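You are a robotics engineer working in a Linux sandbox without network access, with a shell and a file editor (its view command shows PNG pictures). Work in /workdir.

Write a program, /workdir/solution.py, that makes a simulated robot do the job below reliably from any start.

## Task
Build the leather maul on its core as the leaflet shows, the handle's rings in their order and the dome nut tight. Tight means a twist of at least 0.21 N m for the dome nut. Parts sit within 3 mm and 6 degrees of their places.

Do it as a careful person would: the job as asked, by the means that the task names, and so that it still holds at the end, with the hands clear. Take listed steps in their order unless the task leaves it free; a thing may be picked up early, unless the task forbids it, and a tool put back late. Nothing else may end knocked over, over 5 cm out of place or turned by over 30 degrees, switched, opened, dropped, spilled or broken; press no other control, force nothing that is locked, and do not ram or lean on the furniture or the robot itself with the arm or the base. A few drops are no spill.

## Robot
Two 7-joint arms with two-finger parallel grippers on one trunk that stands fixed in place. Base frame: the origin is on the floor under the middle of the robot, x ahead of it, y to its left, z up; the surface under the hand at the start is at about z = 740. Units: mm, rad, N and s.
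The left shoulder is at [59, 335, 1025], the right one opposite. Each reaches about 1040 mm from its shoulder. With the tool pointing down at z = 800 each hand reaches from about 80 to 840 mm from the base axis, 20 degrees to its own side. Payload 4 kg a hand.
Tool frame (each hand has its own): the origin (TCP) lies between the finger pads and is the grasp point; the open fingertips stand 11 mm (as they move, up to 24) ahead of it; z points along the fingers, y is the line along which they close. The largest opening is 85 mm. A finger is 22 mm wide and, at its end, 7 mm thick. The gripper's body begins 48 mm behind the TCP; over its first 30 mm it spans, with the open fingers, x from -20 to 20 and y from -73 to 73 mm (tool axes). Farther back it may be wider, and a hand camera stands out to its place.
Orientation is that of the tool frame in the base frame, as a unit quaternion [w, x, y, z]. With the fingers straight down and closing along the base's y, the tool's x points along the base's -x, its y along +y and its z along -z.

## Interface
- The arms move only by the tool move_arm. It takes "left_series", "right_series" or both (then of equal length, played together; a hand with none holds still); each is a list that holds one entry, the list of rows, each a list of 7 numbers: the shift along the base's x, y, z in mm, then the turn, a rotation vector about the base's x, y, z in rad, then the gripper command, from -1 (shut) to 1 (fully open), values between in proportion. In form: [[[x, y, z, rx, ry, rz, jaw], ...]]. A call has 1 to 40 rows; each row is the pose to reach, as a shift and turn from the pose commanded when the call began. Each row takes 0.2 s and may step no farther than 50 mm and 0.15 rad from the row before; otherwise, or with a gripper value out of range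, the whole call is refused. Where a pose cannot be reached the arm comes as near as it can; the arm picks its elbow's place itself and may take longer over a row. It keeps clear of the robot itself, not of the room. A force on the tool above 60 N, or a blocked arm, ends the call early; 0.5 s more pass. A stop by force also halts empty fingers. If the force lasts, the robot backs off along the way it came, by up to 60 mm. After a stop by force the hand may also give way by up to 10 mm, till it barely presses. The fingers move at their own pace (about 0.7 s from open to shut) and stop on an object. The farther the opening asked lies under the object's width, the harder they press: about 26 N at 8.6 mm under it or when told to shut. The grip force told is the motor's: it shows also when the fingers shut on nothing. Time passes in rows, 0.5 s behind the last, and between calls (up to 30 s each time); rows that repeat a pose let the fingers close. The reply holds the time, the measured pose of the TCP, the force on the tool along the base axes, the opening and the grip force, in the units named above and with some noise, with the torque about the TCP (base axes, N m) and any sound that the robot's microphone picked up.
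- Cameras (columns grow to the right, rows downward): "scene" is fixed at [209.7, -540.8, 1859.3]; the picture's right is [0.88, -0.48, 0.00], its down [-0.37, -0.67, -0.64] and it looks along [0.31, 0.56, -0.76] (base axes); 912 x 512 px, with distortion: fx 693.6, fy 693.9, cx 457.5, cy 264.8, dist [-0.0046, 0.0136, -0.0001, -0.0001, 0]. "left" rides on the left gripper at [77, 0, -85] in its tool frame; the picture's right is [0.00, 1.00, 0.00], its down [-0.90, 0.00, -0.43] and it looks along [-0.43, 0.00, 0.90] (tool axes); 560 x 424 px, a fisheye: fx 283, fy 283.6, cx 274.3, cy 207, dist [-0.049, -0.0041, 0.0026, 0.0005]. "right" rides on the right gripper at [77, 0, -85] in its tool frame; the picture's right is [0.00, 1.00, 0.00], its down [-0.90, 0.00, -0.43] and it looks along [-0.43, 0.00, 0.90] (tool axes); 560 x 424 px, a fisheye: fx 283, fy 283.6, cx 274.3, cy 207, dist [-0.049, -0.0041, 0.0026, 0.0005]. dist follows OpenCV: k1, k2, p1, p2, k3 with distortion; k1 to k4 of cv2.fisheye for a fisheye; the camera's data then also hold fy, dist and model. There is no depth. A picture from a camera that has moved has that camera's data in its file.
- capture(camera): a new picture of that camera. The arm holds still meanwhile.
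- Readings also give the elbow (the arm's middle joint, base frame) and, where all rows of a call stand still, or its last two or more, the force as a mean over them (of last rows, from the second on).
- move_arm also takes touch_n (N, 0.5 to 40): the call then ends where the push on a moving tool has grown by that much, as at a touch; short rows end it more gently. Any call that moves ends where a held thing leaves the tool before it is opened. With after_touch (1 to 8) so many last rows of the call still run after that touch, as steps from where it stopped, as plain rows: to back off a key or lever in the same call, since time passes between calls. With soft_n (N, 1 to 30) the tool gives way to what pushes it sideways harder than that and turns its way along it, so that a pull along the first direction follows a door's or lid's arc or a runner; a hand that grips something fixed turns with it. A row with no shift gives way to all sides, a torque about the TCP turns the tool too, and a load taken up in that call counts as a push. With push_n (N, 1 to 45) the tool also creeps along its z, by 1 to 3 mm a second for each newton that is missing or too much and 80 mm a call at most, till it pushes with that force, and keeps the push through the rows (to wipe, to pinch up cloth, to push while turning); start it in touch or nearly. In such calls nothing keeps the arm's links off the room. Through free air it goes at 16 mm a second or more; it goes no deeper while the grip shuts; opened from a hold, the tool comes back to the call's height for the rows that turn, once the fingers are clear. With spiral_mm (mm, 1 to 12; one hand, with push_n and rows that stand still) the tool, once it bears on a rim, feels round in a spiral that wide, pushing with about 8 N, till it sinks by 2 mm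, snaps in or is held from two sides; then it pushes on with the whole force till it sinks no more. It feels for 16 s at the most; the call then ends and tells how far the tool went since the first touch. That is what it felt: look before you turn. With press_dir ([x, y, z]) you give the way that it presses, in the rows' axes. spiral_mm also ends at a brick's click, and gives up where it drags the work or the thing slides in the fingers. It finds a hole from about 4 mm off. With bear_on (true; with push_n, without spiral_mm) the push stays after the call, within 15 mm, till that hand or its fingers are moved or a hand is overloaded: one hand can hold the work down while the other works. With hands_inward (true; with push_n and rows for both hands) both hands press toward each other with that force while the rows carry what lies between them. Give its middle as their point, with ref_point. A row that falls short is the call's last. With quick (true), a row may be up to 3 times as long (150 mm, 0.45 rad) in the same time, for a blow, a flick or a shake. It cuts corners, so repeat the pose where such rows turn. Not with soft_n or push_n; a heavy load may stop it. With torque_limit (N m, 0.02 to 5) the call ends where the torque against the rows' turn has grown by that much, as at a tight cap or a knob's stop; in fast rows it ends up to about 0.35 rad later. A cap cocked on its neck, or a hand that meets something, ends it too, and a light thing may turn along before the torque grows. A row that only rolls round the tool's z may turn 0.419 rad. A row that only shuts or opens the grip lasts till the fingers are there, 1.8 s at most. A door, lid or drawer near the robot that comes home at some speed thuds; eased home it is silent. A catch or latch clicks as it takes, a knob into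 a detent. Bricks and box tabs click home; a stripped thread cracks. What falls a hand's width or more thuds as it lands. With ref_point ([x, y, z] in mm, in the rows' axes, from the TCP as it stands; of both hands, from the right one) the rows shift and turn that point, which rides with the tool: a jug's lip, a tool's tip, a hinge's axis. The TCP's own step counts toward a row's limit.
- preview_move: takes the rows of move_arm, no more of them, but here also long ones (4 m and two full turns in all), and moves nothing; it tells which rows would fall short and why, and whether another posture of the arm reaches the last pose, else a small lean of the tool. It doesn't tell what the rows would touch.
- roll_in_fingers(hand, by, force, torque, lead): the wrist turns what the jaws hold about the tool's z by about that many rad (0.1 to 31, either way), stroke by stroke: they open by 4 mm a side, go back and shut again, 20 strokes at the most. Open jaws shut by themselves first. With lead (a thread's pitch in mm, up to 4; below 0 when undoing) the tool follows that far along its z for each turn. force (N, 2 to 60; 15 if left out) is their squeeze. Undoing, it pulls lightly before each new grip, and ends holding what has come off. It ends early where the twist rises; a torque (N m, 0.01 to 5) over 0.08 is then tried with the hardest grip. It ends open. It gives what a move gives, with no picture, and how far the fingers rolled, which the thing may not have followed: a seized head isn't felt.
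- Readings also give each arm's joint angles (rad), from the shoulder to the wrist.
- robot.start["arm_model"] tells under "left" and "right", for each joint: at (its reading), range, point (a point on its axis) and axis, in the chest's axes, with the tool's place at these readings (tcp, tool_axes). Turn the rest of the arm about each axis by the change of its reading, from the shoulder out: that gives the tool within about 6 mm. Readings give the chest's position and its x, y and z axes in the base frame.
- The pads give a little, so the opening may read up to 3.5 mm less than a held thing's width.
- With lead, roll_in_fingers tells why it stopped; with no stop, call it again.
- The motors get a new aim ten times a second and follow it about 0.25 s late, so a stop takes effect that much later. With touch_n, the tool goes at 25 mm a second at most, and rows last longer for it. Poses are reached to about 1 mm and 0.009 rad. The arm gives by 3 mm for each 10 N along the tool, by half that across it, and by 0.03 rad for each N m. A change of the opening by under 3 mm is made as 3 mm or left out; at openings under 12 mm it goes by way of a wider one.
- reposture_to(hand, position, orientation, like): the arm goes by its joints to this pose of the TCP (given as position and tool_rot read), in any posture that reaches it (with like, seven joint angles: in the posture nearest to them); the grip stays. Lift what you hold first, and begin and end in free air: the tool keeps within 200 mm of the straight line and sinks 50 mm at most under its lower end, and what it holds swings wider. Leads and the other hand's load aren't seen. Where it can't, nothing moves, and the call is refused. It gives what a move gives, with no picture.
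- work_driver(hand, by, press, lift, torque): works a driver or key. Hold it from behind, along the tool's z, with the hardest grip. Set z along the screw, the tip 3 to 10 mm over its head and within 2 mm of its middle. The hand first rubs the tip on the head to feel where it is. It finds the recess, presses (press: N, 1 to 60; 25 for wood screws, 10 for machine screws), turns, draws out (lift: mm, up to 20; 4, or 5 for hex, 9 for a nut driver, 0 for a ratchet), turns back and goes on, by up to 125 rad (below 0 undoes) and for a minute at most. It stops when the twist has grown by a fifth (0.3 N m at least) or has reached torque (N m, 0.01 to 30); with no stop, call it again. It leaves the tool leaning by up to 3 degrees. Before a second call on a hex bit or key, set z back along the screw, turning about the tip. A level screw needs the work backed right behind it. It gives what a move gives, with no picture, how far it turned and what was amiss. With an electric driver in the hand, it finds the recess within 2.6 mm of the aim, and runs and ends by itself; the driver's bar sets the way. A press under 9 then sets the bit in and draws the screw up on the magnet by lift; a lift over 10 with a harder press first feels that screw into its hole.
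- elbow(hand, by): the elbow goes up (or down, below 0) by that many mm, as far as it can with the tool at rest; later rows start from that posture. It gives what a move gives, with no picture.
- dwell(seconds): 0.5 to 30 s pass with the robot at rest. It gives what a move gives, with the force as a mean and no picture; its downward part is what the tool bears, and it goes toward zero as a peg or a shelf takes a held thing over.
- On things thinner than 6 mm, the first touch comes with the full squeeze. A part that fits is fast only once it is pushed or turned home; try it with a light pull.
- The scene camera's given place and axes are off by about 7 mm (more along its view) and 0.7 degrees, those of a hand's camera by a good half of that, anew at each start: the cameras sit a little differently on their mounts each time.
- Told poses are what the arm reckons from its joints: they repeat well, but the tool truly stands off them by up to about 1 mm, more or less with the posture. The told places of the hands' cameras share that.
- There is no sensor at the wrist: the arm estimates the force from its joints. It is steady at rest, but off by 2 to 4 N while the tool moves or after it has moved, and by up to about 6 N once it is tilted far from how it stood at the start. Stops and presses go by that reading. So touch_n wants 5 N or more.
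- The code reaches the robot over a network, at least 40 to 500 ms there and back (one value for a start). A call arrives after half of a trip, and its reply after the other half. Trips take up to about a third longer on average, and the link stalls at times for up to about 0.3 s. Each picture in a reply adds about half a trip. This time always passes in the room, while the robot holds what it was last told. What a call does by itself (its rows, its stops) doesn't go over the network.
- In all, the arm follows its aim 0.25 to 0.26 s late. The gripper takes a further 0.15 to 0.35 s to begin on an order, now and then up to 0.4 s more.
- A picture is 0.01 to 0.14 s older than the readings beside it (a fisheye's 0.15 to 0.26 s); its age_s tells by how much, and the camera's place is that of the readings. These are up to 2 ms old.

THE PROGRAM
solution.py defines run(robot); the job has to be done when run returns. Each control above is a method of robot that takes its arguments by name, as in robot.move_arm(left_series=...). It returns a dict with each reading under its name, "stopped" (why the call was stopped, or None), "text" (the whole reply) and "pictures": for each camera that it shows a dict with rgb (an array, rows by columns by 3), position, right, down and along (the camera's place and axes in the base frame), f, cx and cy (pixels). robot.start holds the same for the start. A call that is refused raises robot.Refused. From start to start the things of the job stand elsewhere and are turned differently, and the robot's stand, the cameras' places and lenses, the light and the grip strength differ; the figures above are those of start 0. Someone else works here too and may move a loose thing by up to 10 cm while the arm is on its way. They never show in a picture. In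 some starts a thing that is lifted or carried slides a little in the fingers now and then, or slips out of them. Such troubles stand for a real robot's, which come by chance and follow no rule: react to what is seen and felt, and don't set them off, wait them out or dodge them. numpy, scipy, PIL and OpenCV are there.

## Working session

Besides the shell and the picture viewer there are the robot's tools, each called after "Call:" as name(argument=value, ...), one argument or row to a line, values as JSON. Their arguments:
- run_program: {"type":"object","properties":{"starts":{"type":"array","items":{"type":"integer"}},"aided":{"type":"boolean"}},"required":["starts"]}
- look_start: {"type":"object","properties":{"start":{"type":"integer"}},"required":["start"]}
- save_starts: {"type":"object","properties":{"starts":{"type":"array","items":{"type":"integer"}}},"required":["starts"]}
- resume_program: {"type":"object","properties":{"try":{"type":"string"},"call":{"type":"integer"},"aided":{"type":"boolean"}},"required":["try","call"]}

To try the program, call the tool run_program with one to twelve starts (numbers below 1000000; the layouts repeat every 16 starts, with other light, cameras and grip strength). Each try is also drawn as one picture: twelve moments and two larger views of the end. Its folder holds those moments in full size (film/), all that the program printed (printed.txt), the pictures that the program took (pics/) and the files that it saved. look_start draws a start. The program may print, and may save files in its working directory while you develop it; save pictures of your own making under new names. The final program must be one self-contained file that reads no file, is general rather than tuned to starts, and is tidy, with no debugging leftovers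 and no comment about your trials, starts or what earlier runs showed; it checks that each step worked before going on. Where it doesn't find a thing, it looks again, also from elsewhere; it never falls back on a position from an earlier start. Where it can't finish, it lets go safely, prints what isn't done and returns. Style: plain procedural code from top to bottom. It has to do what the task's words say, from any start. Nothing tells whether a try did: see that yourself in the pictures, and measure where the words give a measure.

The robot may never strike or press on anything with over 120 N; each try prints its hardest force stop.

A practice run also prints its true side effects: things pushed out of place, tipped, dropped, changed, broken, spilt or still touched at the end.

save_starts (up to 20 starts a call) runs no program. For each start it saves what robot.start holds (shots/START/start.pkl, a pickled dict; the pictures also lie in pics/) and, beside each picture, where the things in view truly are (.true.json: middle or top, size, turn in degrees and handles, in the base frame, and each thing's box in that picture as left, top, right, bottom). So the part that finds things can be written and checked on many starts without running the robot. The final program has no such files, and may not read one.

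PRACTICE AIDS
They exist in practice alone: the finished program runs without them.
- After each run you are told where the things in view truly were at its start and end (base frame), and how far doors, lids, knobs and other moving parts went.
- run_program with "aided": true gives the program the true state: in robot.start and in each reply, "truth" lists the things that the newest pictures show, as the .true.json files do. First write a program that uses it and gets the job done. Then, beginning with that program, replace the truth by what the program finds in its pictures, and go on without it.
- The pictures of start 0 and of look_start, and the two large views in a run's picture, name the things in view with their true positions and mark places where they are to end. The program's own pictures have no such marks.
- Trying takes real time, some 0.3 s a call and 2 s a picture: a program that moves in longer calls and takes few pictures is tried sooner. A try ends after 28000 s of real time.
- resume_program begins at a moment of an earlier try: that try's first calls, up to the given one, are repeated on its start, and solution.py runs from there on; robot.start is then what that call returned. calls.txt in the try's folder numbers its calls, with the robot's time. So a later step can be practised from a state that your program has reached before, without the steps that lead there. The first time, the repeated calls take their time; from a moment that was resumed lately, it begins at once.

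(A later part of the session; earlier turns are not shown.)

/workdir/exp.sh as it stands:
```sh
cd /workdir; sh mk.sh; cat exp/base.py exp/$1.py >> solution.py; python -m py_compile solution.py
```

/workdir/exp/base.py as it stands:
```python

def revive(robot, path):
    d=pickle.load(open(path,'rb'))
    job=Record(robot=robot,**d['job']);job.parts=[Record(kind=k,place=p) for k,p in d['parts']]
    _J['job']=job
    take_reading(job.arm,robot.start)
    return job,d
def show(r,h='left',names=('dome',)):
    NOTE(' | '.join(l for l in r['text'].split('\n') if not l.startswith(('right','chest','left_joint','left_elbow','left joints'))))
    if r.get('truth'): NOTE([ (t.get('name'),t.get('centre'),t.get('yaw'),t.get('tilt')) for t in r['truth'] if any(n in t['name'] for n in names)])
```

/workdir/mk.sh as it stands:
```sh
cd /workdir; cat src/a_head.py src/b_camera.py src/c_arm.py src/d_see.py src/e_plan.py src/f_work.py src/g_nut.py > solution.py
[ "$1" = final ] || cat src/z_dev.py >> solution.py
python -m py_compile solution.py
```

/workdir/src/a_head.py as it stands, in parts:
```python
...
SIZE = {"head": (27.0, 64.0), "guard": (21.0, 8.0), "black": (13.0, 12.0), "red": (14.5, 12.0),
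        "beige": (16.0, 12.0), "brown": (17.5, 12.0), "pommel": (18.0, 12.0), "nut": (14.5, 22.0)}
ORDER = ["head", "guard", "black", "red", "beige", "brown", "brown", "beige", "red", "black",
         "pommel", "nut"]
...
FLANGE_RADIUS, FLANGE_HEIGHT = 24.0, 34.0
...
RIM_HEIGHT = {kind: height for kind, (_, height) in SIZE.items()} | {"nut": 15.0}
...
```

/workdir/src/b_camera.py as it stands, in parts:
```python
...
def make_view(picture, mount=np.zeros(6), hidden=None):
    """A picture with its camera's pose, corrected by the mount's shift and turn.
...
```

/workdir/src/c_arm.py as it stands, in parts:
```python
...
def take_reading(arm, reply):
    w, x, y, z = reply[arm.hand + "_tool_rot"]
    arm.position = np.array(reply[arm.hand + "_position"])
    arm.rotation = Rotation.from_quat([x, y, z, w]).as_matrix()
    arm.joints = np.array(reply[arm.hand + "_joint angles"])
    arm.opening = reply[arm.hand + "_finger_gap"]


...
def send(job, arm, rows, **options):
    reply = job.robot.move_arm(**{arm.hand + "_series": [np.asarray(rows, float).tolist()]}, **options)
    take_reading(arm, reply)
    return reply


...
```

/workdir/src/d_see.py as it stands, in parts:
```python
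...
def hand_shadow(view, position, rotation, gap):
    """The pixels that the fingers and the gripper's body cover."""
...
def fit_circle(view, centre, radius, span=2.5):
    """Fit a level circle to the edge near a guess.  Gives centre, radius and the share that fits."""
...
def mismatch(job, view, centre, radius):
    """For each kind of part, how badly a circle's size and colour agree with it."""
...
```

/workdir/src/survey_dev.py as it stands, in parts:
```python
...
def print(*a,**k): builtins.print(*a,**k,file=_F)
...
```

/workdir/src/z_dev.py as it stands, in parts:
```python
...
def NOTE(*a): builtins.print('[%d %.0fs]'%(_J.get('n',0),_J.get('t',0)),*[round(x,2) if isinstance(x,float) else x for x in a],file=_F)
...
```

View /workdir/runs/015_start4/film.png

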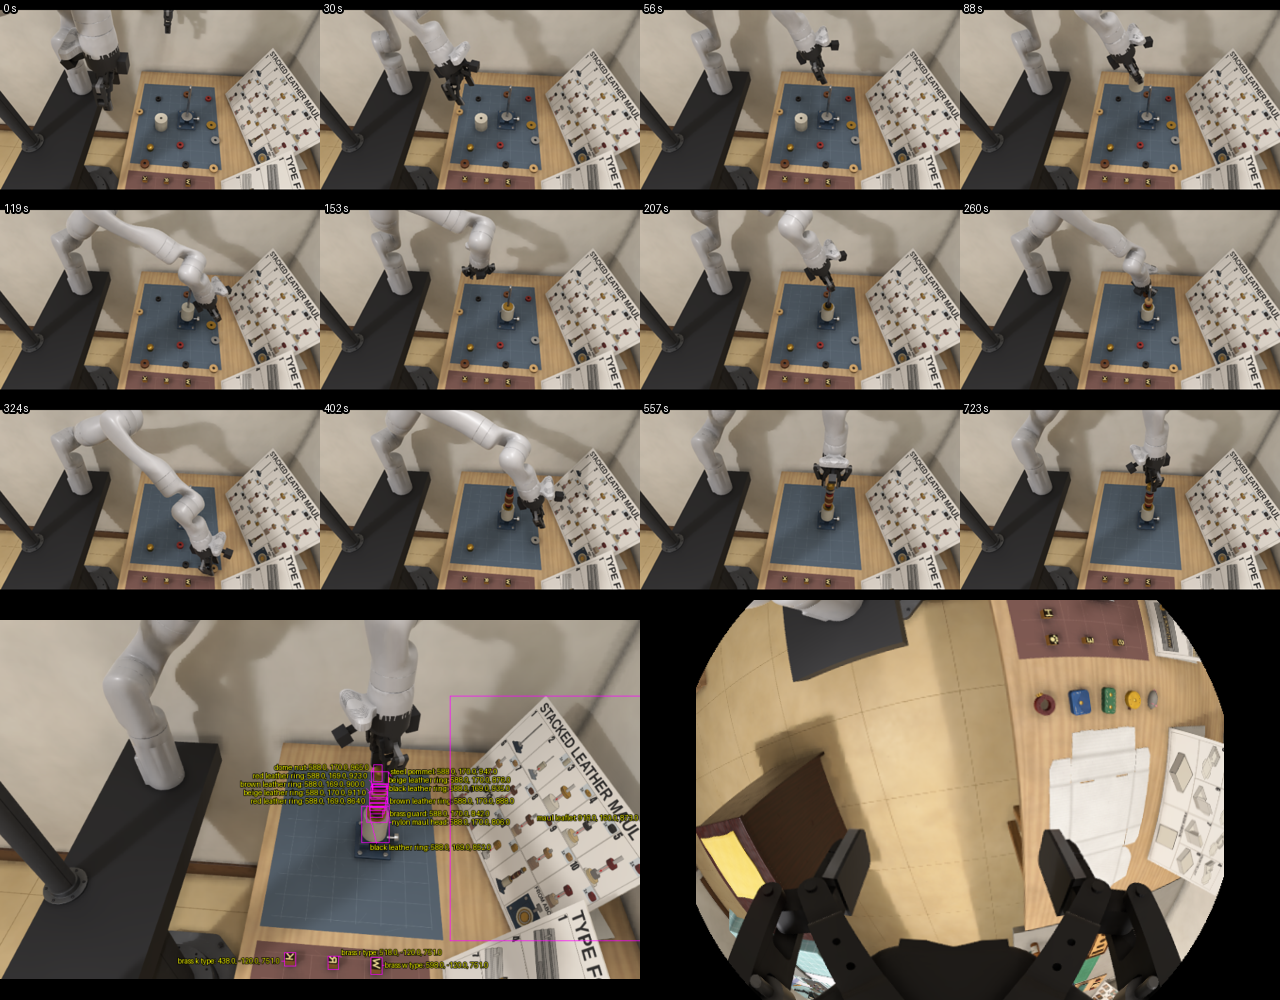

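```bash
cd /workdir && cat > exp/e3.py <<'EOF'
def _run(robot):
    job,d=revive(robot,'/workdir/runs/012_start4/log.pkl')
    arm=job.arm
    show(robot.start)
    def st(a,j=-1,n=3):
        r=send(job,arm,[[0,0,0,0,0,-a,j]]*n)
        t=[t for t in r.get('truth',[]) if 'dome' in t['name']]
        NOTE('turn',a,'j7',round(arm.joints[6],3),'M',r['left_moment'],'F',r['left_contact_force'],'gap',r['left_finger_gap'],r['left_finger_force'],t and (t[0]['yaw'],t[0]['centre']),r['stopped'])
    st(0,0);st(0,0);st(0,-1,5);st(0)
    for k in range(8): st(0.02)
    show(robot.capture(camera='left'))
    for k in range(14): st(-0.02)
    show(robot.capture(camera='left'))
    for k in range(10): st(-0.05)
    show(robot.capture(camera='left'))
    for k in range(18): st(0.05)
    show(robot.capture(camera='left'))
EOF
sh exp.sh e3
```

```text
(no output)
```

Call:
resume_program(
  try="015_start4",
  call=245,
  aided=true,
)

```text
start 4: the program ran to its end; ended at 719 s after 58 calls; force stops 0; side effects: maul nut is still touched; picture: runs/016_start4/film.png
truly, at the start (base frame, mm): nylon maul head middle [478.0, 129.0, 772.0], turned -109.0 degrees; brass guard middle [698.0, 149.0, 744.0], turned 12.0 degrees; black leather ring middle [589.0, -47.0, 746.0], turned -12.0 degrees; red leather ring middle [692.0, 305.0, 746.0], turned -128.0 degrees; beige leather ring middle [696.0, -55.0, 746.0], turned -131.0 degrees; brown leather ring middle [588.0, 324.0, 746.0], turned -111.0 degrees; brown leather ring middle [429.0, -56.0, 746.0], turned -132.0 degrees; beige leather ring middle [371.0, 197.0, 746.0], turned -126.0 degrees; red leather ring middle [564.0, 37.0, 746.0], turned -4.0 degrees; black leather ring middle [450.0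, 285.0, 746.0], turned 63.0 degrees; steel pommel middle [710.0, 71.0, 746.0], turned -110.0 degrees; dome nut middle [442.0, 15.0, 751.0], turned 59.0 degrees; brass k type middle [438.0, -120.0, 751.0], turned -90.0 degrees; brass i type middle [438.0, -175.0, 751.0], turned -90.0 degrees; brass r type middle [518.0, -120.0, 751.0], turned -90.0 degrees
truly, at the end (base frame, mm): nylon maul head middle [588.0, 170.0, 806.0], turned -141.0 degrees; brass guard middle [588.0, 170.0, 842.0], turned 12.0 degrees; black leather ring middle [588.0, 169.0, 935.0], turned 30.0 degrees; red leather ring middle [588.0, 169.0, 864.0], turned -120.0 degrees; beige leather ring middle [588.0, 170.0, 911.0], turned -83.0 degrees; brown leather ring middle [588.0, 170.0, 888.0], turned -141.0 degrees; brown leather ring middle [588.0, 169.0, 900.0], turned -12.0 degrees; beige leather ring middle [588.0, 170.0, 876.0], turned 131.0 degrees; red leather ring middle [588.0, 169.0, 923.0], turned 32.0 degrees; black leather ring middle [588.0, 169.0, 852.0], turned -17.0 degrees; steel pommel middle [588.0, 170.0, 947.0], turned -80.0 degrees; dome nut middle [588.0, 170.0, 965.0], turned -15.0 degrees; maul leaflet middle [916.0, 160.0, 873.0], turned -77.0 degrees; brass w type middle [598.0, -120.0, 751.0], turned -90.0 degrees; brass r type middle [518.0, -120.0, 751.0], turned -90.0 degrees; brass k type middle [438.0, -120.0, 751.0], turned -90.0 degrees
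```

```bash
cd /workdir && cat runs/016_start4/dbg.txt | cut -c1-400
```

```text
[0 0s] time: 647.5 | left_position: [587.7, 170.3, 980.9] | left_tool_rot: [-0.011, 0.827, -0.562, 0.0] | left_contact_force: [-0.4, -1.6, 0.5] | left_mean force: [-0.27, -1.56, 0.46] | left_moment: [0.17, -0.05, 0.02] | left_finger_gap: 42.8 | left_finger_force: 0.0 | fingers rolled: 4.014 | strokes: 4 | stopped: the twist at the wrist rose to the torque asked for
[0 0s] [('dome nut', [588.0, 170.0, 965.0], -19.0, 0)]
[1 649s] turn 0 j7 0.78 M [0.17, -0.04, 0.02] F [-0.4, -1.6, 0.4] gap 42.8 0.1 (-19.0, [588.0, 170.0, 965.0]) None
[2 650s] turn 0 j7 0.78 M [0.18, -0.03, 0.02] F [-0.3, -1.6, 0.4] gap 42.8 0.0 (-19.0, [588.0, 170.0, 965.0]) None
[3 652s] turn 0 j7 0.78 M [0.17, 0.04, 0.0] F [-0.6, -1.3, 1.6] gap 28.4 25.7 (-19.0, [588.0, 170.0, 965.0]) None
[4 653s] turn 0 j7 0.78 M [0.11, 0.21, 0.18] F [0.7, -1.7, 0.5] gap 28.4 26.5 (-19.0, [588.0, 170.0, 965.0]) None
[5 654s] turn 0.02 j7 0.79 M [-0.05, 0.15, 0.3] F [0.5, -0.8, -0.1] gap 28.4 25.8 (-19.0, [588.0, 170.0, 965.0]) None
[6 656s] turn 0.02 j7 0.81 M [0.02, -0.1, 0.27] F [0.1, -1.0, 1.8] gap 28.8 26.3 (-19.0, [588.0, 170.0, 965.0]) None
[7 657s] turn 0.02 j7 0.83 M [0.06, 0.13, 0.17] F [1.0, -1.0, 0.3] gap 28.8 26.0 (-19.0, [588.0, 170.0, 965.0]) None
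[8 658s] turn 0.02 j7 0.85 M [-0.11, 0.0, 0.26] F [0.8, 0.0, 1.0] gap 28.8 25.5 (-19.0, [588.0, 170.0, 965.0]) None
[9 660s] turn 0.02 j7 0.87 M [-0.16, 0.32, 0.18] F [1.8, 0.2, 1.7] gap 28.8 26.1 (-19.0, [588.0, 170.0, 965.0]) None
[10 661s] turn 0.02 j7 0.88 M [-0.06, 0.2, 0.16] F [-0.2, 0.3, 2.1] gap 28.8 25.9 (-19.0, [588.0, 170.0, 965.0]) None
[11 662s] turn 0.02 j7 0.91 M [-0.23, -0.09, 0.07] F [-0.8, 1.1, 1.7] gap 28.8 25.7 (-19.0, [588.0, 170.0, 965.0]) None
[12 663s] turn 0.02 j7 0.92 M [-0.1, -0.08, 0.01] F [-1.5, 0.8, 1.8] gap 28.8 25.7 (-19.0, [588.0, 170.0, 965.0]) None
[13 663s] taken
[13 663s] [('dome nut', [588.0, 170.0, 965.0], -19.0, 0)]
[14 665s] turn -0.02 j7 0.92 M [-0.05, 0.04, -0.21] F [-1.3, 3.1, 2.0] gap 28.8 26.1 (-19.0, [588.0, 170.0, 965.0]) None
[15 666s] turn -0.02 j7 0.9 M [-0.07, 0.1, -0.22] F [0.1, 1.5, 1.0] gap 28.8 25.8 (-18.0, [588.0, 170.0, 965.0]) None
[16 667s] turn -0.02 j7 0.87 M [0.08, 0.01, -0.16] F [0.6, -0.4, 1.2] gap 28.8 26.1 (-18.0, [588.0, 170.0, 965.0]) None
[17 669s] turn -0.02 j7 0.86 M [0.02, 0.34, -0.13] F [0.7, -0.8, 2.5] gap 28.8 26.1 (-18.0, [588.0, 170.0, 965.0]) None
[18 670s] turn -0.02 j7 0.84 M [0.07, 0.09, -0.17] F [-1.0, 0.1, 2.7] gap 28.8 25.9 (-18.0, [588.0, 170.0, 965.0]) None
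[19 671s] turn -0.02 j7 0.82 M [0.08, 0.14, -0.07] F [-0.5, -0.4, 1.8] gap 28.8 26.0 (-18.0, [588.0, 170.0, 965.0]) None
[20 672s] turn -0.02 j7 0.8 M [-0.04, 0.09, -0.12] F [0.2, 0.3, 2.1] gap 28.8 25.2 (-18.0, [588.0, 170.0, 965.0]) None
[21 674s] turn -0.02 j7 0.78 M [0.01, 0.19, -0.06] F [-0.6, -0.3, 2.9] gap 28.8 25.5 (-18.0, [588.0, 170.0, 965.0]) None
[22 675s] turn -0.02 j7 0.76 M [0.03, -0.12, -0.01] F [-2.0, 0.2, 2.2] gap 28.4 25.5 (-18.0, [588.0, 170.0, 965.0]) None
[23 676s] turn -0.02 j7 0.75 M [0.24, 0.26, 0.02] F [-0.2, -0.5, 1.6] gap 28.4 25.2 (-18.0, [588.0, 170.0, 965.0]) None
[24 677s] turn -0.02 j7 0.73 M [0.13, 0.05, 0.03] F [-0.4, 1.1, 0.5] gap 28.4 25.6 (-18.0, [588.0, 170.0, 965.0]) None
[25 679s] turn -0.02 j7 0.71 M [-0.15, 0.17, -0.05] F [0.2, 0.4, 1.0] gap 28.0 25.6 (-18.0, [588.0, 170.0, 965.0]) None
[26 681s] turn -0.02 j7 0.7 M [-0.03, 0.11, -0.14] F [-0.8, -0.2, 0.7] gap 28.0 25.4 (-18.0, [588.0, 170.0, 965.0]) None
[27 682s] turn -0.02 j7 0.68 M [-0.16, 0.03, -0.14] F [0.1, 0.0, 0.2] gap 28.0 25.8 (-17.0, [588.0, 170.0, 965.0]) None
[28 682s] taken
[28 682s] [('dome nut', [588.0, 170.0, 965.0], -17.0, 0)]
[29 684s] turn -0.05 j7 0.64 M [-0.26, 0.06, -0.13] F [-0.1, 1.0, 2.9] gap 28.4 25.5 (-17.0, [588.0, 170.0, 965.0]) None
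[30 685s] turn -0.05 j7 0.59 M [-0.22, 0.08, -0.3] F [-0.4, 1.2, 1.9] gap 28.4 25.6 (-16.0, [588.0, 170.0, 965.0]) None
[31 686s] turn -0.05 j7 0.55 M [-0.18, 0.06, -0.11] F [0.4, 0.4, 2.2] gap 28.8 25.1 (-16.0, [588.0, 170.0, 965.0]) None
[32 688s] turn -0.05 j7 0.5 M [0.13, -0.1, -0.02] F [0.0, -1.0, 1.4] gap 28.8 26.1 (-16.0, [588.0, 170.0, 965.0]) None
[33 689s] turn -0.05 j7 0.46 M [0.06, -0.12, -0.15] F [-0.5, -0.7, 0.2] gap 28.8 25.7 (-15.0, [588.0, 170.0, 965.0]) None
[34 690s] turn -0.05 j7 0.41 M [0.04, -0.08, -0.14] F [1.0, -0.5, -0.1] gap 28.8 26.2 (-15.0, [588.0, 170.0, 965.0]) None
[35 691s] turn -0.05 j7 0.36 M [-0.27, 0.37, 0.0] F [1.5, -0.1, 0.2] gap 28.8 25.8 (-15.0, [588.0, 170.0, 965.0]) None
[36 692s] turn -0.05 j7 0.32 M [-0.36, 0.31, 0.0] F [1.0, 0.9, 0.6] gap 28.8 26.1 (-15.0, [588.0, 170.0, 965.0]) None
[37 694s] turn -0.05 j7 0.28 M [-0.14, 0.22, 0.2] F [0.2, -0.4, 1.6] gap 28.4 25.5 (-15.0, [588.0, 170.0, 965.0]) None
[38 696s] turn -0.05 j7 0.23 M [-0.23, 0.04, 0.11] F [-0.1, 0.3, 3.5] gap 28.4 25.4 (-15.0, [588.0, 170.0, 965.0]) None
[39 696s] taken
[39 696s] [('dome nut', [588.0, 170.0, 965.0], -15.0, 0)]
[40 697s] turn 0.05 j7 0.26 M [-0.15, 0.03, 0.38] F [0.3, 0.4, 4.3] gap 28.4 26.0 (-15.0, [588.0, 170.0, 965.0]) None
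[41 698s] turn 0.05 j7 0.3 M [-0.11, 0.04, 0.32] F [1.5, 0.0, 0.0] gap 28.8 25.9 (-15.0, [588.0, 170.0, 965.0]) None
[42 700s] turn 0.05 j7 0.35 M [0.19, -0.02, 0.24] F [0.0, -0.5, 0.6] gap 28.8 26.1 (-15.0, [588.0, 170.0, 965.0]) None
[43 701s] turn 0.05 j7 0.4 M [0.0, -0.13, 0.09] F [-0.7, 0.5, 0.6] gap 28.8 26.1 (-15.0, [588.0, 170.0, 965.0]) None
[44 702s] turn 0.05 j7 0.44 M [-0.36, 0.13, 0.2] F [0.1, 1.6, 1.3] gap 28.8 25.7 (-15.0, [588.0, 170.0, 965.0]) None
[45 704s] turn 0.05 j7 0.49 M [-0.15, 0.17, 0.13] F [0.8, 0.1, 1.3] gap 28.8 25.9 (-15.0, [588.0, 170.0, 965.0]) None
[46 705s] turn 0.05 j7 0.54 M [-0.15, 0.02, 0.11] F [-0.7, 0.8, 1.9] gap 28.8 26.1 (-15.0, [588.0, 170.0, 965.0]) None
[47 706s] turn 0.05 j7 0.59 M [-0.07, -0.08, 0.01] F [0.9, 0.4, 1.2] gap 28.4 26.5 (-15.0, [588.0, 170.0, 965.0]) None
[48 707s] turn 0.05 j7 0.63 M [-0.11, 0.27, 0.05] F [0.8, 0.2, 2.2] gap 28.0 25.7 (-15.0, [588.0, 170.0, 965.0]) None
[49 708s] turn 0.05 j7 0.67 M [-0.26, 0.1, 0.3] F [0.2, 3.6, 0.8] gap 28.0 25.5 (-15.0, [588.0, 170.0, 965.0]) None
[50 710s] turn 0.05 j7 0.71 M [-0.4, 0.18, 0.3] F [-0.6, 4.5, 1.6] gap 28.4 25.4 (-15.0, [588.0, 170.0, 965.0]) None
[51 711s] turn 0.05 j7 0.76 M [0.03, -0.07, 0.26] F [1.4, -1.1, 1.0] gap 28.8 25.5 (-15.0, [588.0, 170.0, 965.0]) None
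[52 712s] turn 0.05 j7 0.8 M [0.06, 0.15, 0.14] F [-0.8, -0.7, 0.4] gap 28.8 26.6 (-15.0, [588.0, 170.0, 965.0]) None
[53 714s] turn 0.05 j7 0.85 M [-0.12, 0.03, 0.23] F [-1.6, 0.1, 1.5] gap 28.8 25.8 (-15.0, [588.0, 170.0, 965.0]) None
[54 715s] turn 0.05 j7 0.89 M [0.07, 0.06, 0.2] F [1.0, -0.9, 2.2] gap 28.8 25.5 (-15.0, [588.0, 170.0, 965.0]) None
[55 716s] turn 0.05 j7 0.94 M [-0.01, -0.08, 0.12] F [0.4, 0.0, 0.9] gap 28.8 26.0 (-15.0, [588.0, 170.0, 965.0]) None
[56 717s] turn 0.05 j7 0.98 M [-0.05, 0.19, -0.07] F [-0.1, 0.7, 2.9] gap 28.8 26.3 (-15.0, [588.0, 170.0, 965.0]) None
[57 718s] turn 0.05 j7 1.03 M [-0.09, 0.09, 0.0] F [1.1, 0.4, 0.8] gap 28.8 25.7 (-15.0, [588.0, 170.0, 965.0]) None
[58 718s] taken
[58 718s] [('dome nut', [588.0, 170.0, 965.0], -15.0, 0)]
```

```bash
cd /workdir && cat > exp/e4.py <<'EOF'
def _run(robot):
    job,d=revive(robot,'/workdir/runs/012_start4/log.pkl')
    arm=job.arm
    nm=('dome','pommel','guard')
    show(robot.start,names=nm)
    for tq in (0.07,0.1,0.14,0.18,0.22,0.26,0.3,0.4,0.6,1.0):
        r=robot.roll_in_fingers(hand='left',by=5,lead=1.5,torque=tq,force=60 if tq>0.5 else 15)
        NOTE('torque',tq);take_reading(arm,r);show(r,names=nm)
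EOF
sh exp.sh e4
```

```text
(no output)
```

Call:
resume_program(
  try="015_start4",
  call=243,
  aided=true,
)

```text
start 4: the program ran to its end; ended at 822 s after 10 calls; force stops 0; side effects: none; picture: runs/017_start4/film.png
truly, at the start (base frame, mm): nylon maul head middle [478.0, 129.0, 772.0], turned -109.0 degrees; brass guard middle [698.0, 149.0, 744.0], turned 12.0 degrees; black leather ring middle [589.0, -47.0, 746.0], turned -12.0 degrees; red leather ring middle [692.0, 305.0, 746.0], turned -128.0 degrees; beige leather ring middle [696.0, -55.0, 746.0], turned -131.0 degrees; brown leather ring middle [588.0, 324.0, 746.0], turned -111.0 degrees; brown leather ring middle [429.0, -56.0, 746.0], turned -132.0 degrees; beige leather ring middle [371.0, 197.0, 746.0], turned -126.0 degrees; red leather ring middle [564.0, 37.0, 746.0], turned -4.0 degrees; black leather ring middle [450.0, 285.0, 746.0], turned 63.0 degrees; steel pommel middle [710.0, 71.0, 746.0], turned -110.0 degrees; dome nut middle [442.0, 15.0, 751.0], turned 59.0 degrees; brass k type middle [438.0, -120.0, 751.0], turned -90.0 degrees; brass i type middle [438.0, -175.0, 751.0], turned -90.0 degrees; brass r type middle [518.0, -120.0, 751.0], turned -90.0 degrees
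truly, at the end (base frame, mm): nylon maul head middle [588.0, 170.0, 806.0], turned -142.0 degrees; brass guard middle [588.0, 170.0, 842.0], turned 10.0 degrees; black leather ring middle [588.0, 170.0, 935.0], turned 27.0 degrees; red leather ring middle [588.0, 169.0, 864.0], turned -122.0 degrees; beige leather ring middle [588.0, 170.0, 911.0], turned -85.0 degrees; brown leather ring middle [588.0, 170.0, 888.0], turned -144.0 degrees; brown leather ring middle [588.0, 169.0, 900.0], turned -14.0 degrees; beige leather ring middle [588.0, 170.0, 876.0], turned 129.0 degrees; red leather ring middle [588.0, 170.0, 923.0], turned 29.0 degrees; black leather ring middle [588.0, 169.0, 852.0], turned -19.0 degrees; steel pommel middle [588.0, 170.0, 947.0], turned -84.0 degrees; dome nut middle [588.0, 170.0, 965.0], turned -19.0 degrees; maul leaflet middle [916.0, 160.0, 873.0], turned -77.0 degrees; brass w type middle [598.0, -120.0, 751.0], turned -90.0 degrees; brass r type middle [518.0, -120.0, 751.0], turned -90.0 degrees; brass k type middle [438.0, -120.0, 751.0], turned -90.0 degrees
```

```bash
cd /workdir && cat runs/017_start4/dbg.txt | grep -v '^\[[0-9]* [0-9]*s\]     roll'| sed -e 's/left_tool_rot[^|]*|//; s/left_contact_force[^|]*|//' | cut -c1-400
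```

```text
[0 0s] time: 618.3 | left_position: [587.7, 169.9, 981.0] |   left_mean force: [0.75, 1.68, 1.16] | left_moment: [-0.25, 0.15, -0.01] | left_finger_gap: 42.8 | left_finger_force: 0.0 | fingers rolled: 12.008 | strokes: 6
[0 0s] [('brass guard', [588.0, 170.0, 842.0], 10.0, 0), ('steel pommel', [588.0, 170.0, 947.0], -84.0, 0), ('dome nut', [588.0, 170.0, 965.0], -165.0, 0)]
[1 648s] torque 0.07
[1 648s] time: 647.9 | left_position: [587.4, 170.2, 980.9] |   left_mean force: [-1.21, 0.03, 0.22] | left_moment: [-0.06, -0.2, 0.06] | left_finger_gap: 42.8 | left_finger_force: 0.1 | fingers rolled: 3.491 | strokes: 4 | stopped: the twist at the wrist rose to the torque asked for
[1 648s] [('brass guard', [588.0, 170.0, 842.0], 10.0, 0), ('steel pommel', [588.0, 170.0, 947.0], -84.0, 0), ('dome nut', [588.0, 170.0, 965.0], -19.0, 0)]
[2 659s] torque 0.1
[2 659s] time: 659.2 | left_position: [587.4, 170.3, 981.0] |   left_mean force: [0.59, -0.58, -0.03] | left_moment: [0.08, 0.05, 0.06] | left_finger_gap: 42.8 | left_finger_force: 0.1 | fingers rolled: 0.0 | strokes: 2 | stopped: the twist at the wrist rose to the torque asked for
[2 659s] [('brass guard', [588.0, 170.0, 842.0], 11.0, 0), ('steel pommel', [588.0, 170.0, 947.0], -84.0, 0), ('dome nut', [588.0, 170.0, 965.0], -19.0, 0)]
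[3 671s] torque 0.14
[3 671s] time: 670.7 | left_position: [587.6, 170.4, 980.9] |   left_mean force: [-0.6, 1.03, 0.28] | left_moment: [-0.22, -0.03, -0.13] | left_finger_gap: 42.8 | left_finger_force: 0.2 | fingers rolled: 0.0 | strokes: 2 | stopped: the twist at the wrist rose to the torque asked for
[3 671s] [('brass guard', [588.0, 170.0, 842.0], 11.0, 0), ('steel pommel', [588.0, 170.0, 947.0], -84.0, 0), ('dome nut', [588.0, 170.0, 965.0], -19.0, 0)]
[4 683s] torque 0.18
[4 683s] time: 682.8 | left_position: [587.5, 170.5, 980.9] |   left_mean force: [0.56, -0.87, 0.65] | left_moment: [0.11, 0.12, 0.02] | left_finger_gap: 42.8 | left_finger_force: 0.0 | fingers rolled: 0.017 | strokes: 2 | stopped: the twist at the wrist rose to the torque asked for
[4 683s] [('brass guard', [588.0, 170.0, 842.0], 11.0, 0), ('steel pommel', [588.0, 170.0, 947.0], -84.0, 0), ('dome nut', [588.0, 170.0, 965.0], -19.0, 0)]
[5 705s] torque 0.22
[5 705s] time: 704.6 | left_position: [588.2, 168.9, 981.0] |   left_mean force: [-0.56, 0.38, -0.14] | left_moment: [-0.11, -0.07, -0.05] | left_finger_gap: 43.5 | left_finger_force: 0.1 | fingers rolled: 0.995 | strokes: 4 | stopped: the twist at the wrist rose to the torque asked for
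[5 705s] [('brass guard', [588.0, 170.0, 842.0], 10.0, 0), ('steel pommel', [588.0, 170.0, 947.0], -84.0, 0), ('dome nut', [588.0, 170.0, 965.0], -19.0, 0)]
[6 717s] torque 0.26
[6 717s] time: 716.7 | left_position: [588.2, 168.8, 981.0] |   left_mean force: [0.36, -0.74, 1.33] | left_moment: [0.09, 0.12, -0.02] | left_finger_gap: 42.8 | left_finger_force: 0.1 | fingers rolled: 0.0 | strokes: 2 | stopped: the twist at the wrist rose to the torque asked for
[6 717s] [('brass guard', [588.0, 170.0, 842.0], 10.0, 0), ('steel pommel', [588.0, 170.0, 947.0], -84.0, 0), ('dome nut', [588.0, 170.0, 965.0], -19.0, 0)]
[7 729s] torque 0.3
[7 729s] time: 728.9 | left_position: [588.2, 169.2, 980.9] |   left_mean force: [0.02, -0.43, 1.61] | left_moment: [-0.04, 0.03, 0.06] | left_finger_gap: 42.8 | left_finger_force: 0.0 | fingers rolled: 0.035 | strokes: 2 | stopped: the twist at the wrist rose to the torque asked for
[7 729s] [('brass guard', [588.0, 170.0, 842.0], 10.0, 0), ('steel pommel', [588.0, 170.0, 947.0], -84.0, 0), ('dome nut', [588.0, 170.0, 965.0], -19.0, 0)]
[8 763s] torque 0.4
[8 763s] time: 763.0 | left_position: [587.8, 170.3, 981.3] |   left_mean force: [-0.22, 0.28, -0.35] | left_moment: [-0.15, -0.01, 0.0] | left_finger_gap: 43.3 | left_finger_force: 0.0 | fingers rolled: 4.992 | strokes: 4
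[8 763s] [('brass guard', [588.0, 170.0, 842.0], 10.0, 0), ('steel pommel', [588.0, 170.0, 947.0], -84.0, 0), ('dome nut', [588.0, 170.0, 965.0], -19.0, 0)]
[9 788s] torque 0.6
[9 788s] time: 787.8 | left_position: [588.9, 170.5, 981.7] |   left_mean force: [-0.37, 0.23, -0.12] | left_moment: [-0.04, -0.14, -0.01] | left_finger_gap: 44.0 | left_finger_force: 0.2 | fingers rolled: 4.992 | strokes: 3
[9 788s] [('brass guard', [588.0, 170.0, 842.0], 10.0, 0), ('steel pommel', [588.0, 170.0, 947.0], -84.0, 0), ('dome nut', [588.0, 170.0, 965.0], -19.0, 0)]
[10 822s] torque 1.0
[10 822s] time: 821.5 | left_position: [588.3, 170.1, 982.6] |   left_mean force: [0.61, -0.27, 0.95] | left_moment: [0.09, 0.07, -0.07] | left_finger_gap: 43.3 | left_finger_force: 0.0 | fingers rolled: 4.992 | strokes: 3
[10 822s] [('brass guard', [588.0, 170.0, 842.0], 10.0, 0), ('steel pommel', [588.0, 170.0, 947.0], -84.0, 0), ('dome nut', [588.0, 170.0, 965.0], -19.0, 0)]
```

```bash
cd /workdir && cat > exp/e5.py <<'EOF'
def _run(robot):
    job,d=revive(robot,'/workdir/runs/012_start4/log.pkl')
    arm=job.arm
    def roll(by,tq):
        r=robot.roll_in_fingers(hand='left',by=by,lead=1.5*np.sign(by),torque=tq)
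        take_reading(arm,r)
        t={t['name']:t for t in r['truth']}
        y=t['dome nut']['yaw']-t['steel pommel']['yaw']
        NOTE('ROLL',by,tq,'rolled',r['fingers rolled'],r['stopped'],'nut-pommel yaw',y,r['left_position'],r['left_finger_gap'],[k for k in r if 'left' not in k and 'right' not in k and 'chest' not in k])
        return y
    for tight in (0.07,0.2,0.34):
        y0=roll(6,tight)
        for tq in (0.05,0.1,0.15,0.21,0.26,0.32,0.5):
            if abs(roll(-0.6,tq)-y0)>8: break
EOF
sh exp.sh e5
```

```text
(no output)
```

Call:
resume_program(
  try="015_start4",
  call=243,
  aided=true,
)

```text
start 4: the program ran to its end; ended at 909 s after 24 calls; force stops 0; side effects: none; picture: runs/018_start4/film.png
truly, at the start (base frame, mm): nylon maul head middle [478.0, 129.0, 772.0], turned -109.0 degrees; brass guard middle [698.0, 149.0, 744.0], turned 12.0 degrees; black leather ring middle [589.0, -47.0, 746.0], turned -12.0 degrees; red leather ring middle [692.0, 305.0, 746.0], turned -128.0 degrees; beige leather ring middle [696.0, -55.0, 746.0], turned -131.0 degrees; brown leather ring middle [588.0, 324.0, 746.0], turned -111.0 degrees; brown leather ring middle [429.0, -56.0, 746.0], turned -132.0 degrees; beige leather ring middle [371.0, 197.0, 746.0], turned -126.0 degrees; red leather ring middle [564.0, 37.0, 746.0], turned -4.0 degrees; black leather ring middle [450.0, 285.0, 746.0], turned 63.0 degrees; steel pommel middle [710.0, 71.0, 746.0], turned -110.0 degrees; dome nut middle [442.0, 15.0, 751.0], turned 59.0 degrees; brass k type middle [438.0, -120.0, 751.0], turned -90.0 degrees; brass i type middle [438.0, -175.0, 751.0], turned -90.0 degrees; brass r type middle [518.0, -120.0, 751.0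], turned -90.0 degrees
truly, at the end (base frame, mm): nylon maul head middle [588.0, 170.0, 806.0], turned -141.0 degrees; brass guard middle [588.0, 170.0, 842.0], turned 14.0 degrees; black leather ring middle [588.0, 169.0, 935.0], turned 37.0 degrees; red leather ring middle [588.0, 169.0, 864.0], turned -117.0 degrees; beige leather ring middle [588.0, 170.0, 912.0], turned -77.0 degrees; brown leather ring middle [588.0, 170.0, 888.0], turned -137.0 degrees; brown leather ring middle [588.0, 169.0, 900.0], turned -7.0 degrees; beige leather ring middle [588.0, 170.0, 876.0], turned 135.0 degrees; red leather ring middle [588.0, 170.0, 923.0], turned 38.0 degrees; black leather ring middle [588.0, 169.0, 852.0], turned -14.0 degrees; steel pommel middle [588.0, 170.0, 947.0], turned -74.0 degrees; dome nut middle [588.0, 170.0, 965.0], turned -7.0 degrees; maul leaflet middle [916.0, 160.0, 873.0], turned -77.0 degrees; brass w type middle [598.0, -120.0, 751.0], turned -90.0 degrees; brass r type middle [518.0, -120.0, 751.0], turned -90.0 degrees; brass k type middle [438.0, -120.0, 751.0], turned -90.0 degrees
```

```bash
cd /workdir && grep ROLL runs/018_start4/dbg.txt | cut -c1-300
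```

```text
[1 650s] ROLL 6 0.07 rolled 3.56 the twist at the wrist rose to the torque asked for nut-pommel yaw 65.0 [587.8, 169.7, 980.5] 42.8 ['stopped', 'text', 'time', 'fingers rolled', 'strokes', 'truth', 'pictures']
[2 662s] ROLL -0.6 0.05 rolled 0.0 the twist at the wrist rose to the torque asked for nut-pommel yaw 65.0 [588.0, 169.9, 980.7] 43.5 ['stopped', 'text', 'time', 'fingers rolled', 'strokes', 'truth', 'pictures']
[3 674s] ROLL -0.6 0.1 rolled 0.0 the twist at the wrist rose to the torque asked for nut-pommel yaw 65.0 [587.8, 170.1, 980.7] 42.8 ['stopped', 'text', 'time', 'fingers rolled', 'strokes', 'truth', 'pictures']
[4 686s] ROLL -0.6 0.15 rolled -0.02 the twist at the wrist rose to the torque asked for nut-pommel yaw 65.0 [587.7, 170.3, 980.8] 42.8 ['stopped', 'text', 'time', 'fingers rolled', 'strokes', 'truth', 'pictures']
[5 698s] ROLL -0.6 0.21 rolled 0.0 the twist at the wrist rose to the torque asked for nut-pommel yaw 66.0 [587.6, 170.4, 980.9] 42.8 ['stopped', 'text', 'time', 'fingers rolled', 'strokes', 'truth', 'pictures']
[6 704s] ROLL -0.6 0.26 rolled -0.59 None nut-pommel yaw 66.0 [587.6, 170.2, 980.8] 42.8 ['stopped', 'text', 'time', 'fingers rolled', 'strokes', 'truth', 'pictures']
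[7 718s] ROLL -0.6 0.32 rolled -0.59 None nut-pommel yaw 66.0 [587.9, 170.2, 980.9] 43.3 ['stopped', 'text', 'time', 'fingers rolled', 'strokes', 'truth', 'pictures']
[8 724s] ROLL -0.6 0.5 rolled -0.59 None nut-pommel yaw 65.0 [588.0, 170.3, 981.0] 44.4 ['stopped', 'text', 'time', 'fingers rolled', 'strokes', 'truth', 'pictures']
[9 737s] ROLL 6 0.2 rolled 0.04 the twist at the wrist rose to the torque asked for nut-pommel yaw 66.0 [588.2, 170.4, 981.1] 43.5 ['stopped', 'text', 'time', 'fingers rolled', 'strokes', 'truth', 'pictures']
[10 749s] ROLL -0.6 0.05 rolled 0.0 the twist at the wrist rose to the torque asked for nut-pommel yaw 66.0 [588.2, 170.3, 981.1] 42.8 ['stopped', 'text', 'time', 'fingers rolled', 'strokes', 'truth', 'pictures']
[11 761s] ROLL -0.6 0.1 rolled -0.02 the twist at the wrist rose to the torque asked for nut-pommel yaw 65.0 [588.2, 170.2, 981.0] 42.8 ['stopped', 'text', 'time', 'fingers rolled', 'strokes', 'truth', 'pictures']
[12 773s] ROLL -0.6 0.15 rolled 0.0 the twist at the wrist rose to the torque asked for nut-pommel yaw 65.0 [588.4, 170.2, 980.7] 42.8 ['stopped', 'text', 'time', 'fingers rolled', 'strokes', 'truth', 'pictures']
[13 785s] ROLL -0.6 0.21 rolled 0.0 the twist at the wrist rose to the torque asked for nut-pommel yaw 66.0 [588.2, 169.9, 980.5] 42.8 ['stopped', 'text', 'time', 'fingers rolled', 'strokes', 'truth', 'pictures']
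[14 798s] ROLL -0.6 0.26 rolled -0.02 the twist at the wrist rose to the torque asked for nut-pommel yaw 66.0 [587.9, 169.1, 980.7] 42.8 ['stopped', 'text', 'time', 'fingers rolled', 'strokes', 'truth', 'pictures']
[15 810s] ROLL -0.6 0.32 rolled -0.02 the twist at the wrist rose to the torque asked for nut-pommel yaw 66.0 [587.7, 168.6, 980.6] 42.8 ['stopped', 'text', 'time', 'fingers rolled', 'strokes', 'truth', 'pictures']
[16 817s] ROLL -0.6 0.5 rolled -0.59 None nut-pommel yaw 66.0 [587.6, 168.0, 980.7] 43.3 ['stopped', 'text', 'time', 'fingers rolled', 'strokes', 'truth', 'pictures']
[17 829s] ROLL 6 0.34 rolled 0.19 the twist at the wrist rose to the torque asked for nut-pommel yaw 66.0 [588.2, 168.9, 980.6] 44.0 ['stopped', 'text', 'time', 'fingers rolled', 'strokes', 'truth', 'pictures']
[18 840s] ROLL -0.6 0.05 rolled -0.04 the twist at the wrist rose to the torque asked for nut-pommel yaw 66.0 [588.3, 168.9, 980.7] 43.5 ['stopped', 'text', 'time', 'fingers rolled', 'strokes', 'truth', 'pictures']
[19 853s] ROLL -0.6 0.1 rolled -0.02 the twist at the wrist rose to the torque asked for nut-pommel yaw 66.0 [588.3, 169.0, 980.7] 43.5 ['stopped', 'text', 'time', 'fingers rolled', 'strokes', 'truth', 'pictures']
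[20 864s] ROLL -0.6 0.15 rolled -0.02 the twist at the wrist rose to the torque asked for nut-pommel yaw 65.0 [588.4, 169.2, 980.7] 42.8 ['stopped', 'text', 'time', 'fingers rolled', 'strokes', 'truth', 'pictures']
[21 876s] ROLL -0.6 0.21 rolled -0.02 the twist at the wrist rose to the torque asked for nut-pommel yaw 66.0 [588.4, 168.8, 980.7] 42.8 ['stopped', 'text', 'time', 'fingers rolled', 'strokes', 'truth', 'pictures']
[22 888s] ROLL -0.6 0.26 rolled -0.02 the twist at the wrist rose to the torque asked for nut-pommel yaw 66.0 [588.5, 168.5, 980.8] 42.8 ['stopped', 'text', 'time', 'fingers rolled', 'strokes', 'truth', 'pictures']
[23 903s] ROLL -0.6 0.32 rolled -0.59 None nut-pommel yaw 66.0 [588.5, 168.8, 981.0] 42.8 ['stopped', 'text', 'time', 'fingers rolled', 'strokes', 'truth', 'pictures']
[24 909s] ROLL -0.6 0.5 rolled -0.59 None nut-pommel yaw 67.0 [589.0, 168.9, 981.3] 43.3 ['stopped', 'text', 'time', 'fingers rolled', 'strokes', 'truth', 'pictures']
```

```bash
cd /workdir && cat m2.py | head -30; cat ld.py; python - <<'EOF'
import pickle,numpy as np,cv2
d=pickle.load(open('/workdir/runs/012_start4/log.pkl','rb'))
E=[e for e in d['log'] if e['tag'][-2]=='thread_on']
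print(len(E))
ims=[cv2.resize(e['picture']['rgb'][170:350,185:365],(320,320),interpolation=cv2.INTER_CUBIC) for e in E]
ims+= [np.zeros_like(ims[0])]*(12-len(ims))
cv2.imwrite('v/a.png',np.vstack([np.hstack(ims[i:i+4]) for i in (0,4,8)])[...,::-1])
EOF
```

```text
import sys,glob,numpy as np,cv2
from PIL import Image
def mont(ims,cols,out='v/a.png',sc=1):
    h=max(i.shape[0] for i in ims);w=max(i.shape[1] for i in ims)
    rows=(len(ims)+cols-1)//cols;M=np.zeros((rows*h,cols*w,3),np.uint8)
    for k,i in enumerate(ims):
        if i.ndim==2:i=np.dstack([i]*3)
        M[k//cols*h:k//cols*h+i.shape[0],k%cols*w:k%cols*w+i.shape[1]]=i
    if sc!=1:M=cv2.resize(M,None,fx=sc,fy=sc,interpolation=cv2.INTER_CUBIC if sc>1 else cv2.INTER_AREA)
    Image.fromarray(M).save('/workdir/'+out)
if __name__=='__main__':
    mont([np.array(Image.open(f).convert('RGB')) for f in sys.argv[3:]],int(sys.argv[1]),sc=float(sys.argv[2]))
from t3 import *
from m2 import mont
import glob
LOGS=sorted(glob.glob('runs/011_*/log.pkl'))+sorted(glob.glob('runs/010_*/log.pkl'))
def src():
    return ''.join(open(f'src/{f}.py').read() for f in ('a_head','b_camera','c_arm','d_see','e_plan'))
def tparts(e): return [(kind_of(t['name']),np.array([*t['centre'][:2],740.])) for t in e['truth'] if kind_of(t['name'])]
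11
```

View /workdir/v/a.png

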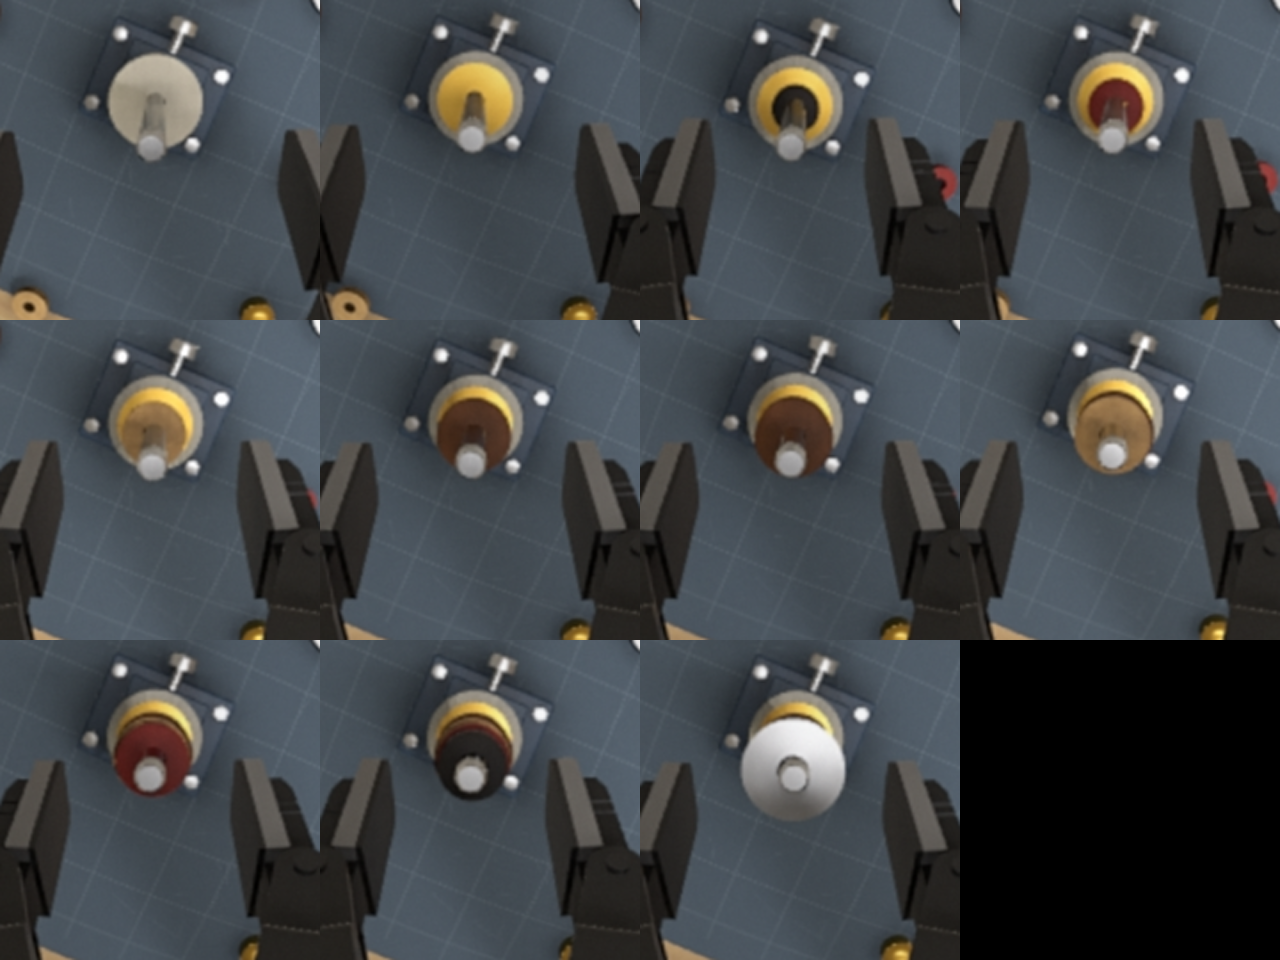

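```bash
cd /workdir && cat > p6.py <<'EOF'
import pickle,sys,glob
exec(''.join(open(f'src/{f}.py').read() for f in ('a_head','b_camera','c_arm','d_see','e_plan')))
np.set_printoptions(precision=2,suppress=True,linewidth=200)
for f in sys.argv[1:]:
    d=pickle.load(open(f,'rb'));job=Record(**d['job'])
    for e in [e for e in d['log'] if e['tag'][-2]=='thread_on']:
        view=make_view(e['picture'],job.mount);view.hidden=hand_shadow(view,e['position'],e['rotation'],e['gap'])
        n=len(e['built']);out=[]
        for m in (n,n+1):
            kind=ORDER[m]
            top=np.array([*job.tip[:2],job.top+FLANGE_HEIGHT+sum(SIZE[k][1] for k in ORDER[:m])+RIM_HEIGHT[kind]])
            c,r,fit=fit_circle(view,top,SIZE[kind][0],1.5)
            mm=mismatch(job,view,top,SIZE[kind][0]+0.3)
            out.append('%-7s dr %5.2f off %s fit %.2f cost %5.1f'%(kind,r-SIZE[kind][0],(c-top)[:2],fit,mm[kind]))
        print(' || '.join(out))
EOF
python p6.py runs/012_start4/log.pkl runs/012_start0/log.pkl
```

```text
head    dr  0.49 off [0.65 0.25] fit 0.92 cost   0.6 || guard   dr  0.00 off [0. 0.] fit 0.00 cost   9.4
guard   dr  0.10 off [0.54 0.68] fit 0.89 cost   1.9 || black   dr -0.22 off [0.39 0.4 ] fit 0.28 cost  53.6
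black   dr -0.52 off [0.02 0.03] fit 0.82 cost   0.9 || red     dr -2.56 off [1.23 0.36] fit 0.75 cost  60.4
red     dr -0.44 off [ 0.  -0.2] fit 0.79 cost   1.8 || beige   dr -1.29 off [-0.08  0.92] fit 0.38 cost  55.5
beige   dr -0.08 off [-0.13  0.84] fit 0.75 cost   0.4 || brown   dr -0.79 off [-0.29  0.73] fit 0.40 cost   9.9
brown   dr -0.30 off [0.19 0.59] fit 0.88 cost   0.9 || brown   dr  0.04 off [ 1.27 -0.47] fit 0.44 cost   1.0
brown   dr -0.05 off [ 0.36 -0.39] fit 0.58 cost   0.8 || beige   dr  0.46 off [1.85 0.11] fit 0.60 cost  15.7
beige   dr  0.75 off [0.42 0.31] fit 0.60 cost   0.5 || red     dr  1.01 off [1.63 0.55] fit 0.74 cost  66.8
red     dr  0.91 off [1.98 0.41] fit 0.72 cost   2.1 || black   dr  1.00 off [2.84 0.62] fit 0.57 cost  58.5
black   dr -0.25 off [0.02 0.15] fit 0.68 cost   0.3 || pommel  dr  0.02 off [0.87 0.65] fit 0.14 cost  22.6
pommel  dr  0.14 off [0.36 0.77] fit 0.97 cost   0.1 || nut     dr  2.06 off [2.65 1.52] fit 0.97 cost  87.2
head    dr  0.41 off [ 0.57 -0.22] fit 0.88 cost   0.2 || guard   dr  0.00 off [0. 0.] fit 0.00 cost  10.2
guard   dr  0.02 off [ 0.79 -0.02] fit 0.90 cost   3.8 || black   dr -0.66 off [-0.23 -0.3 ] fit 0.18 cost  61.4
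black   dr -0.32 off [-0.11  0.27] fit 0.81 cost   1.0 || red     dr  0.51 off [-1.54 -0.41] fit 0.33 cost  70.0
red     dr -0.40 off [ 0.64 -0.43] fit 0.90 cost   1.6 || beige   dr -1.23 off [0.91 0.95] fit 0.43 cost  54.5
beige   dr  0.05 off [0.17 0.38] fit 0.68 cost   0.1 || brown   dr -0.76 off [0.22 0.18] fit 0.38 cost  12.7
brown   dr -0.23 off [0.2  0.33] fit 0.75 cost   0.7 || brown   dr -1.15 off [1.92 0.41] fit 0.74 cost   0.9
brown   dr -0.05 off [0.57 0.57] fit 0.65 cost   0.9 || beige   dr  0.49 off [2.35 0.64] fit 0.67 cost  12.5
```

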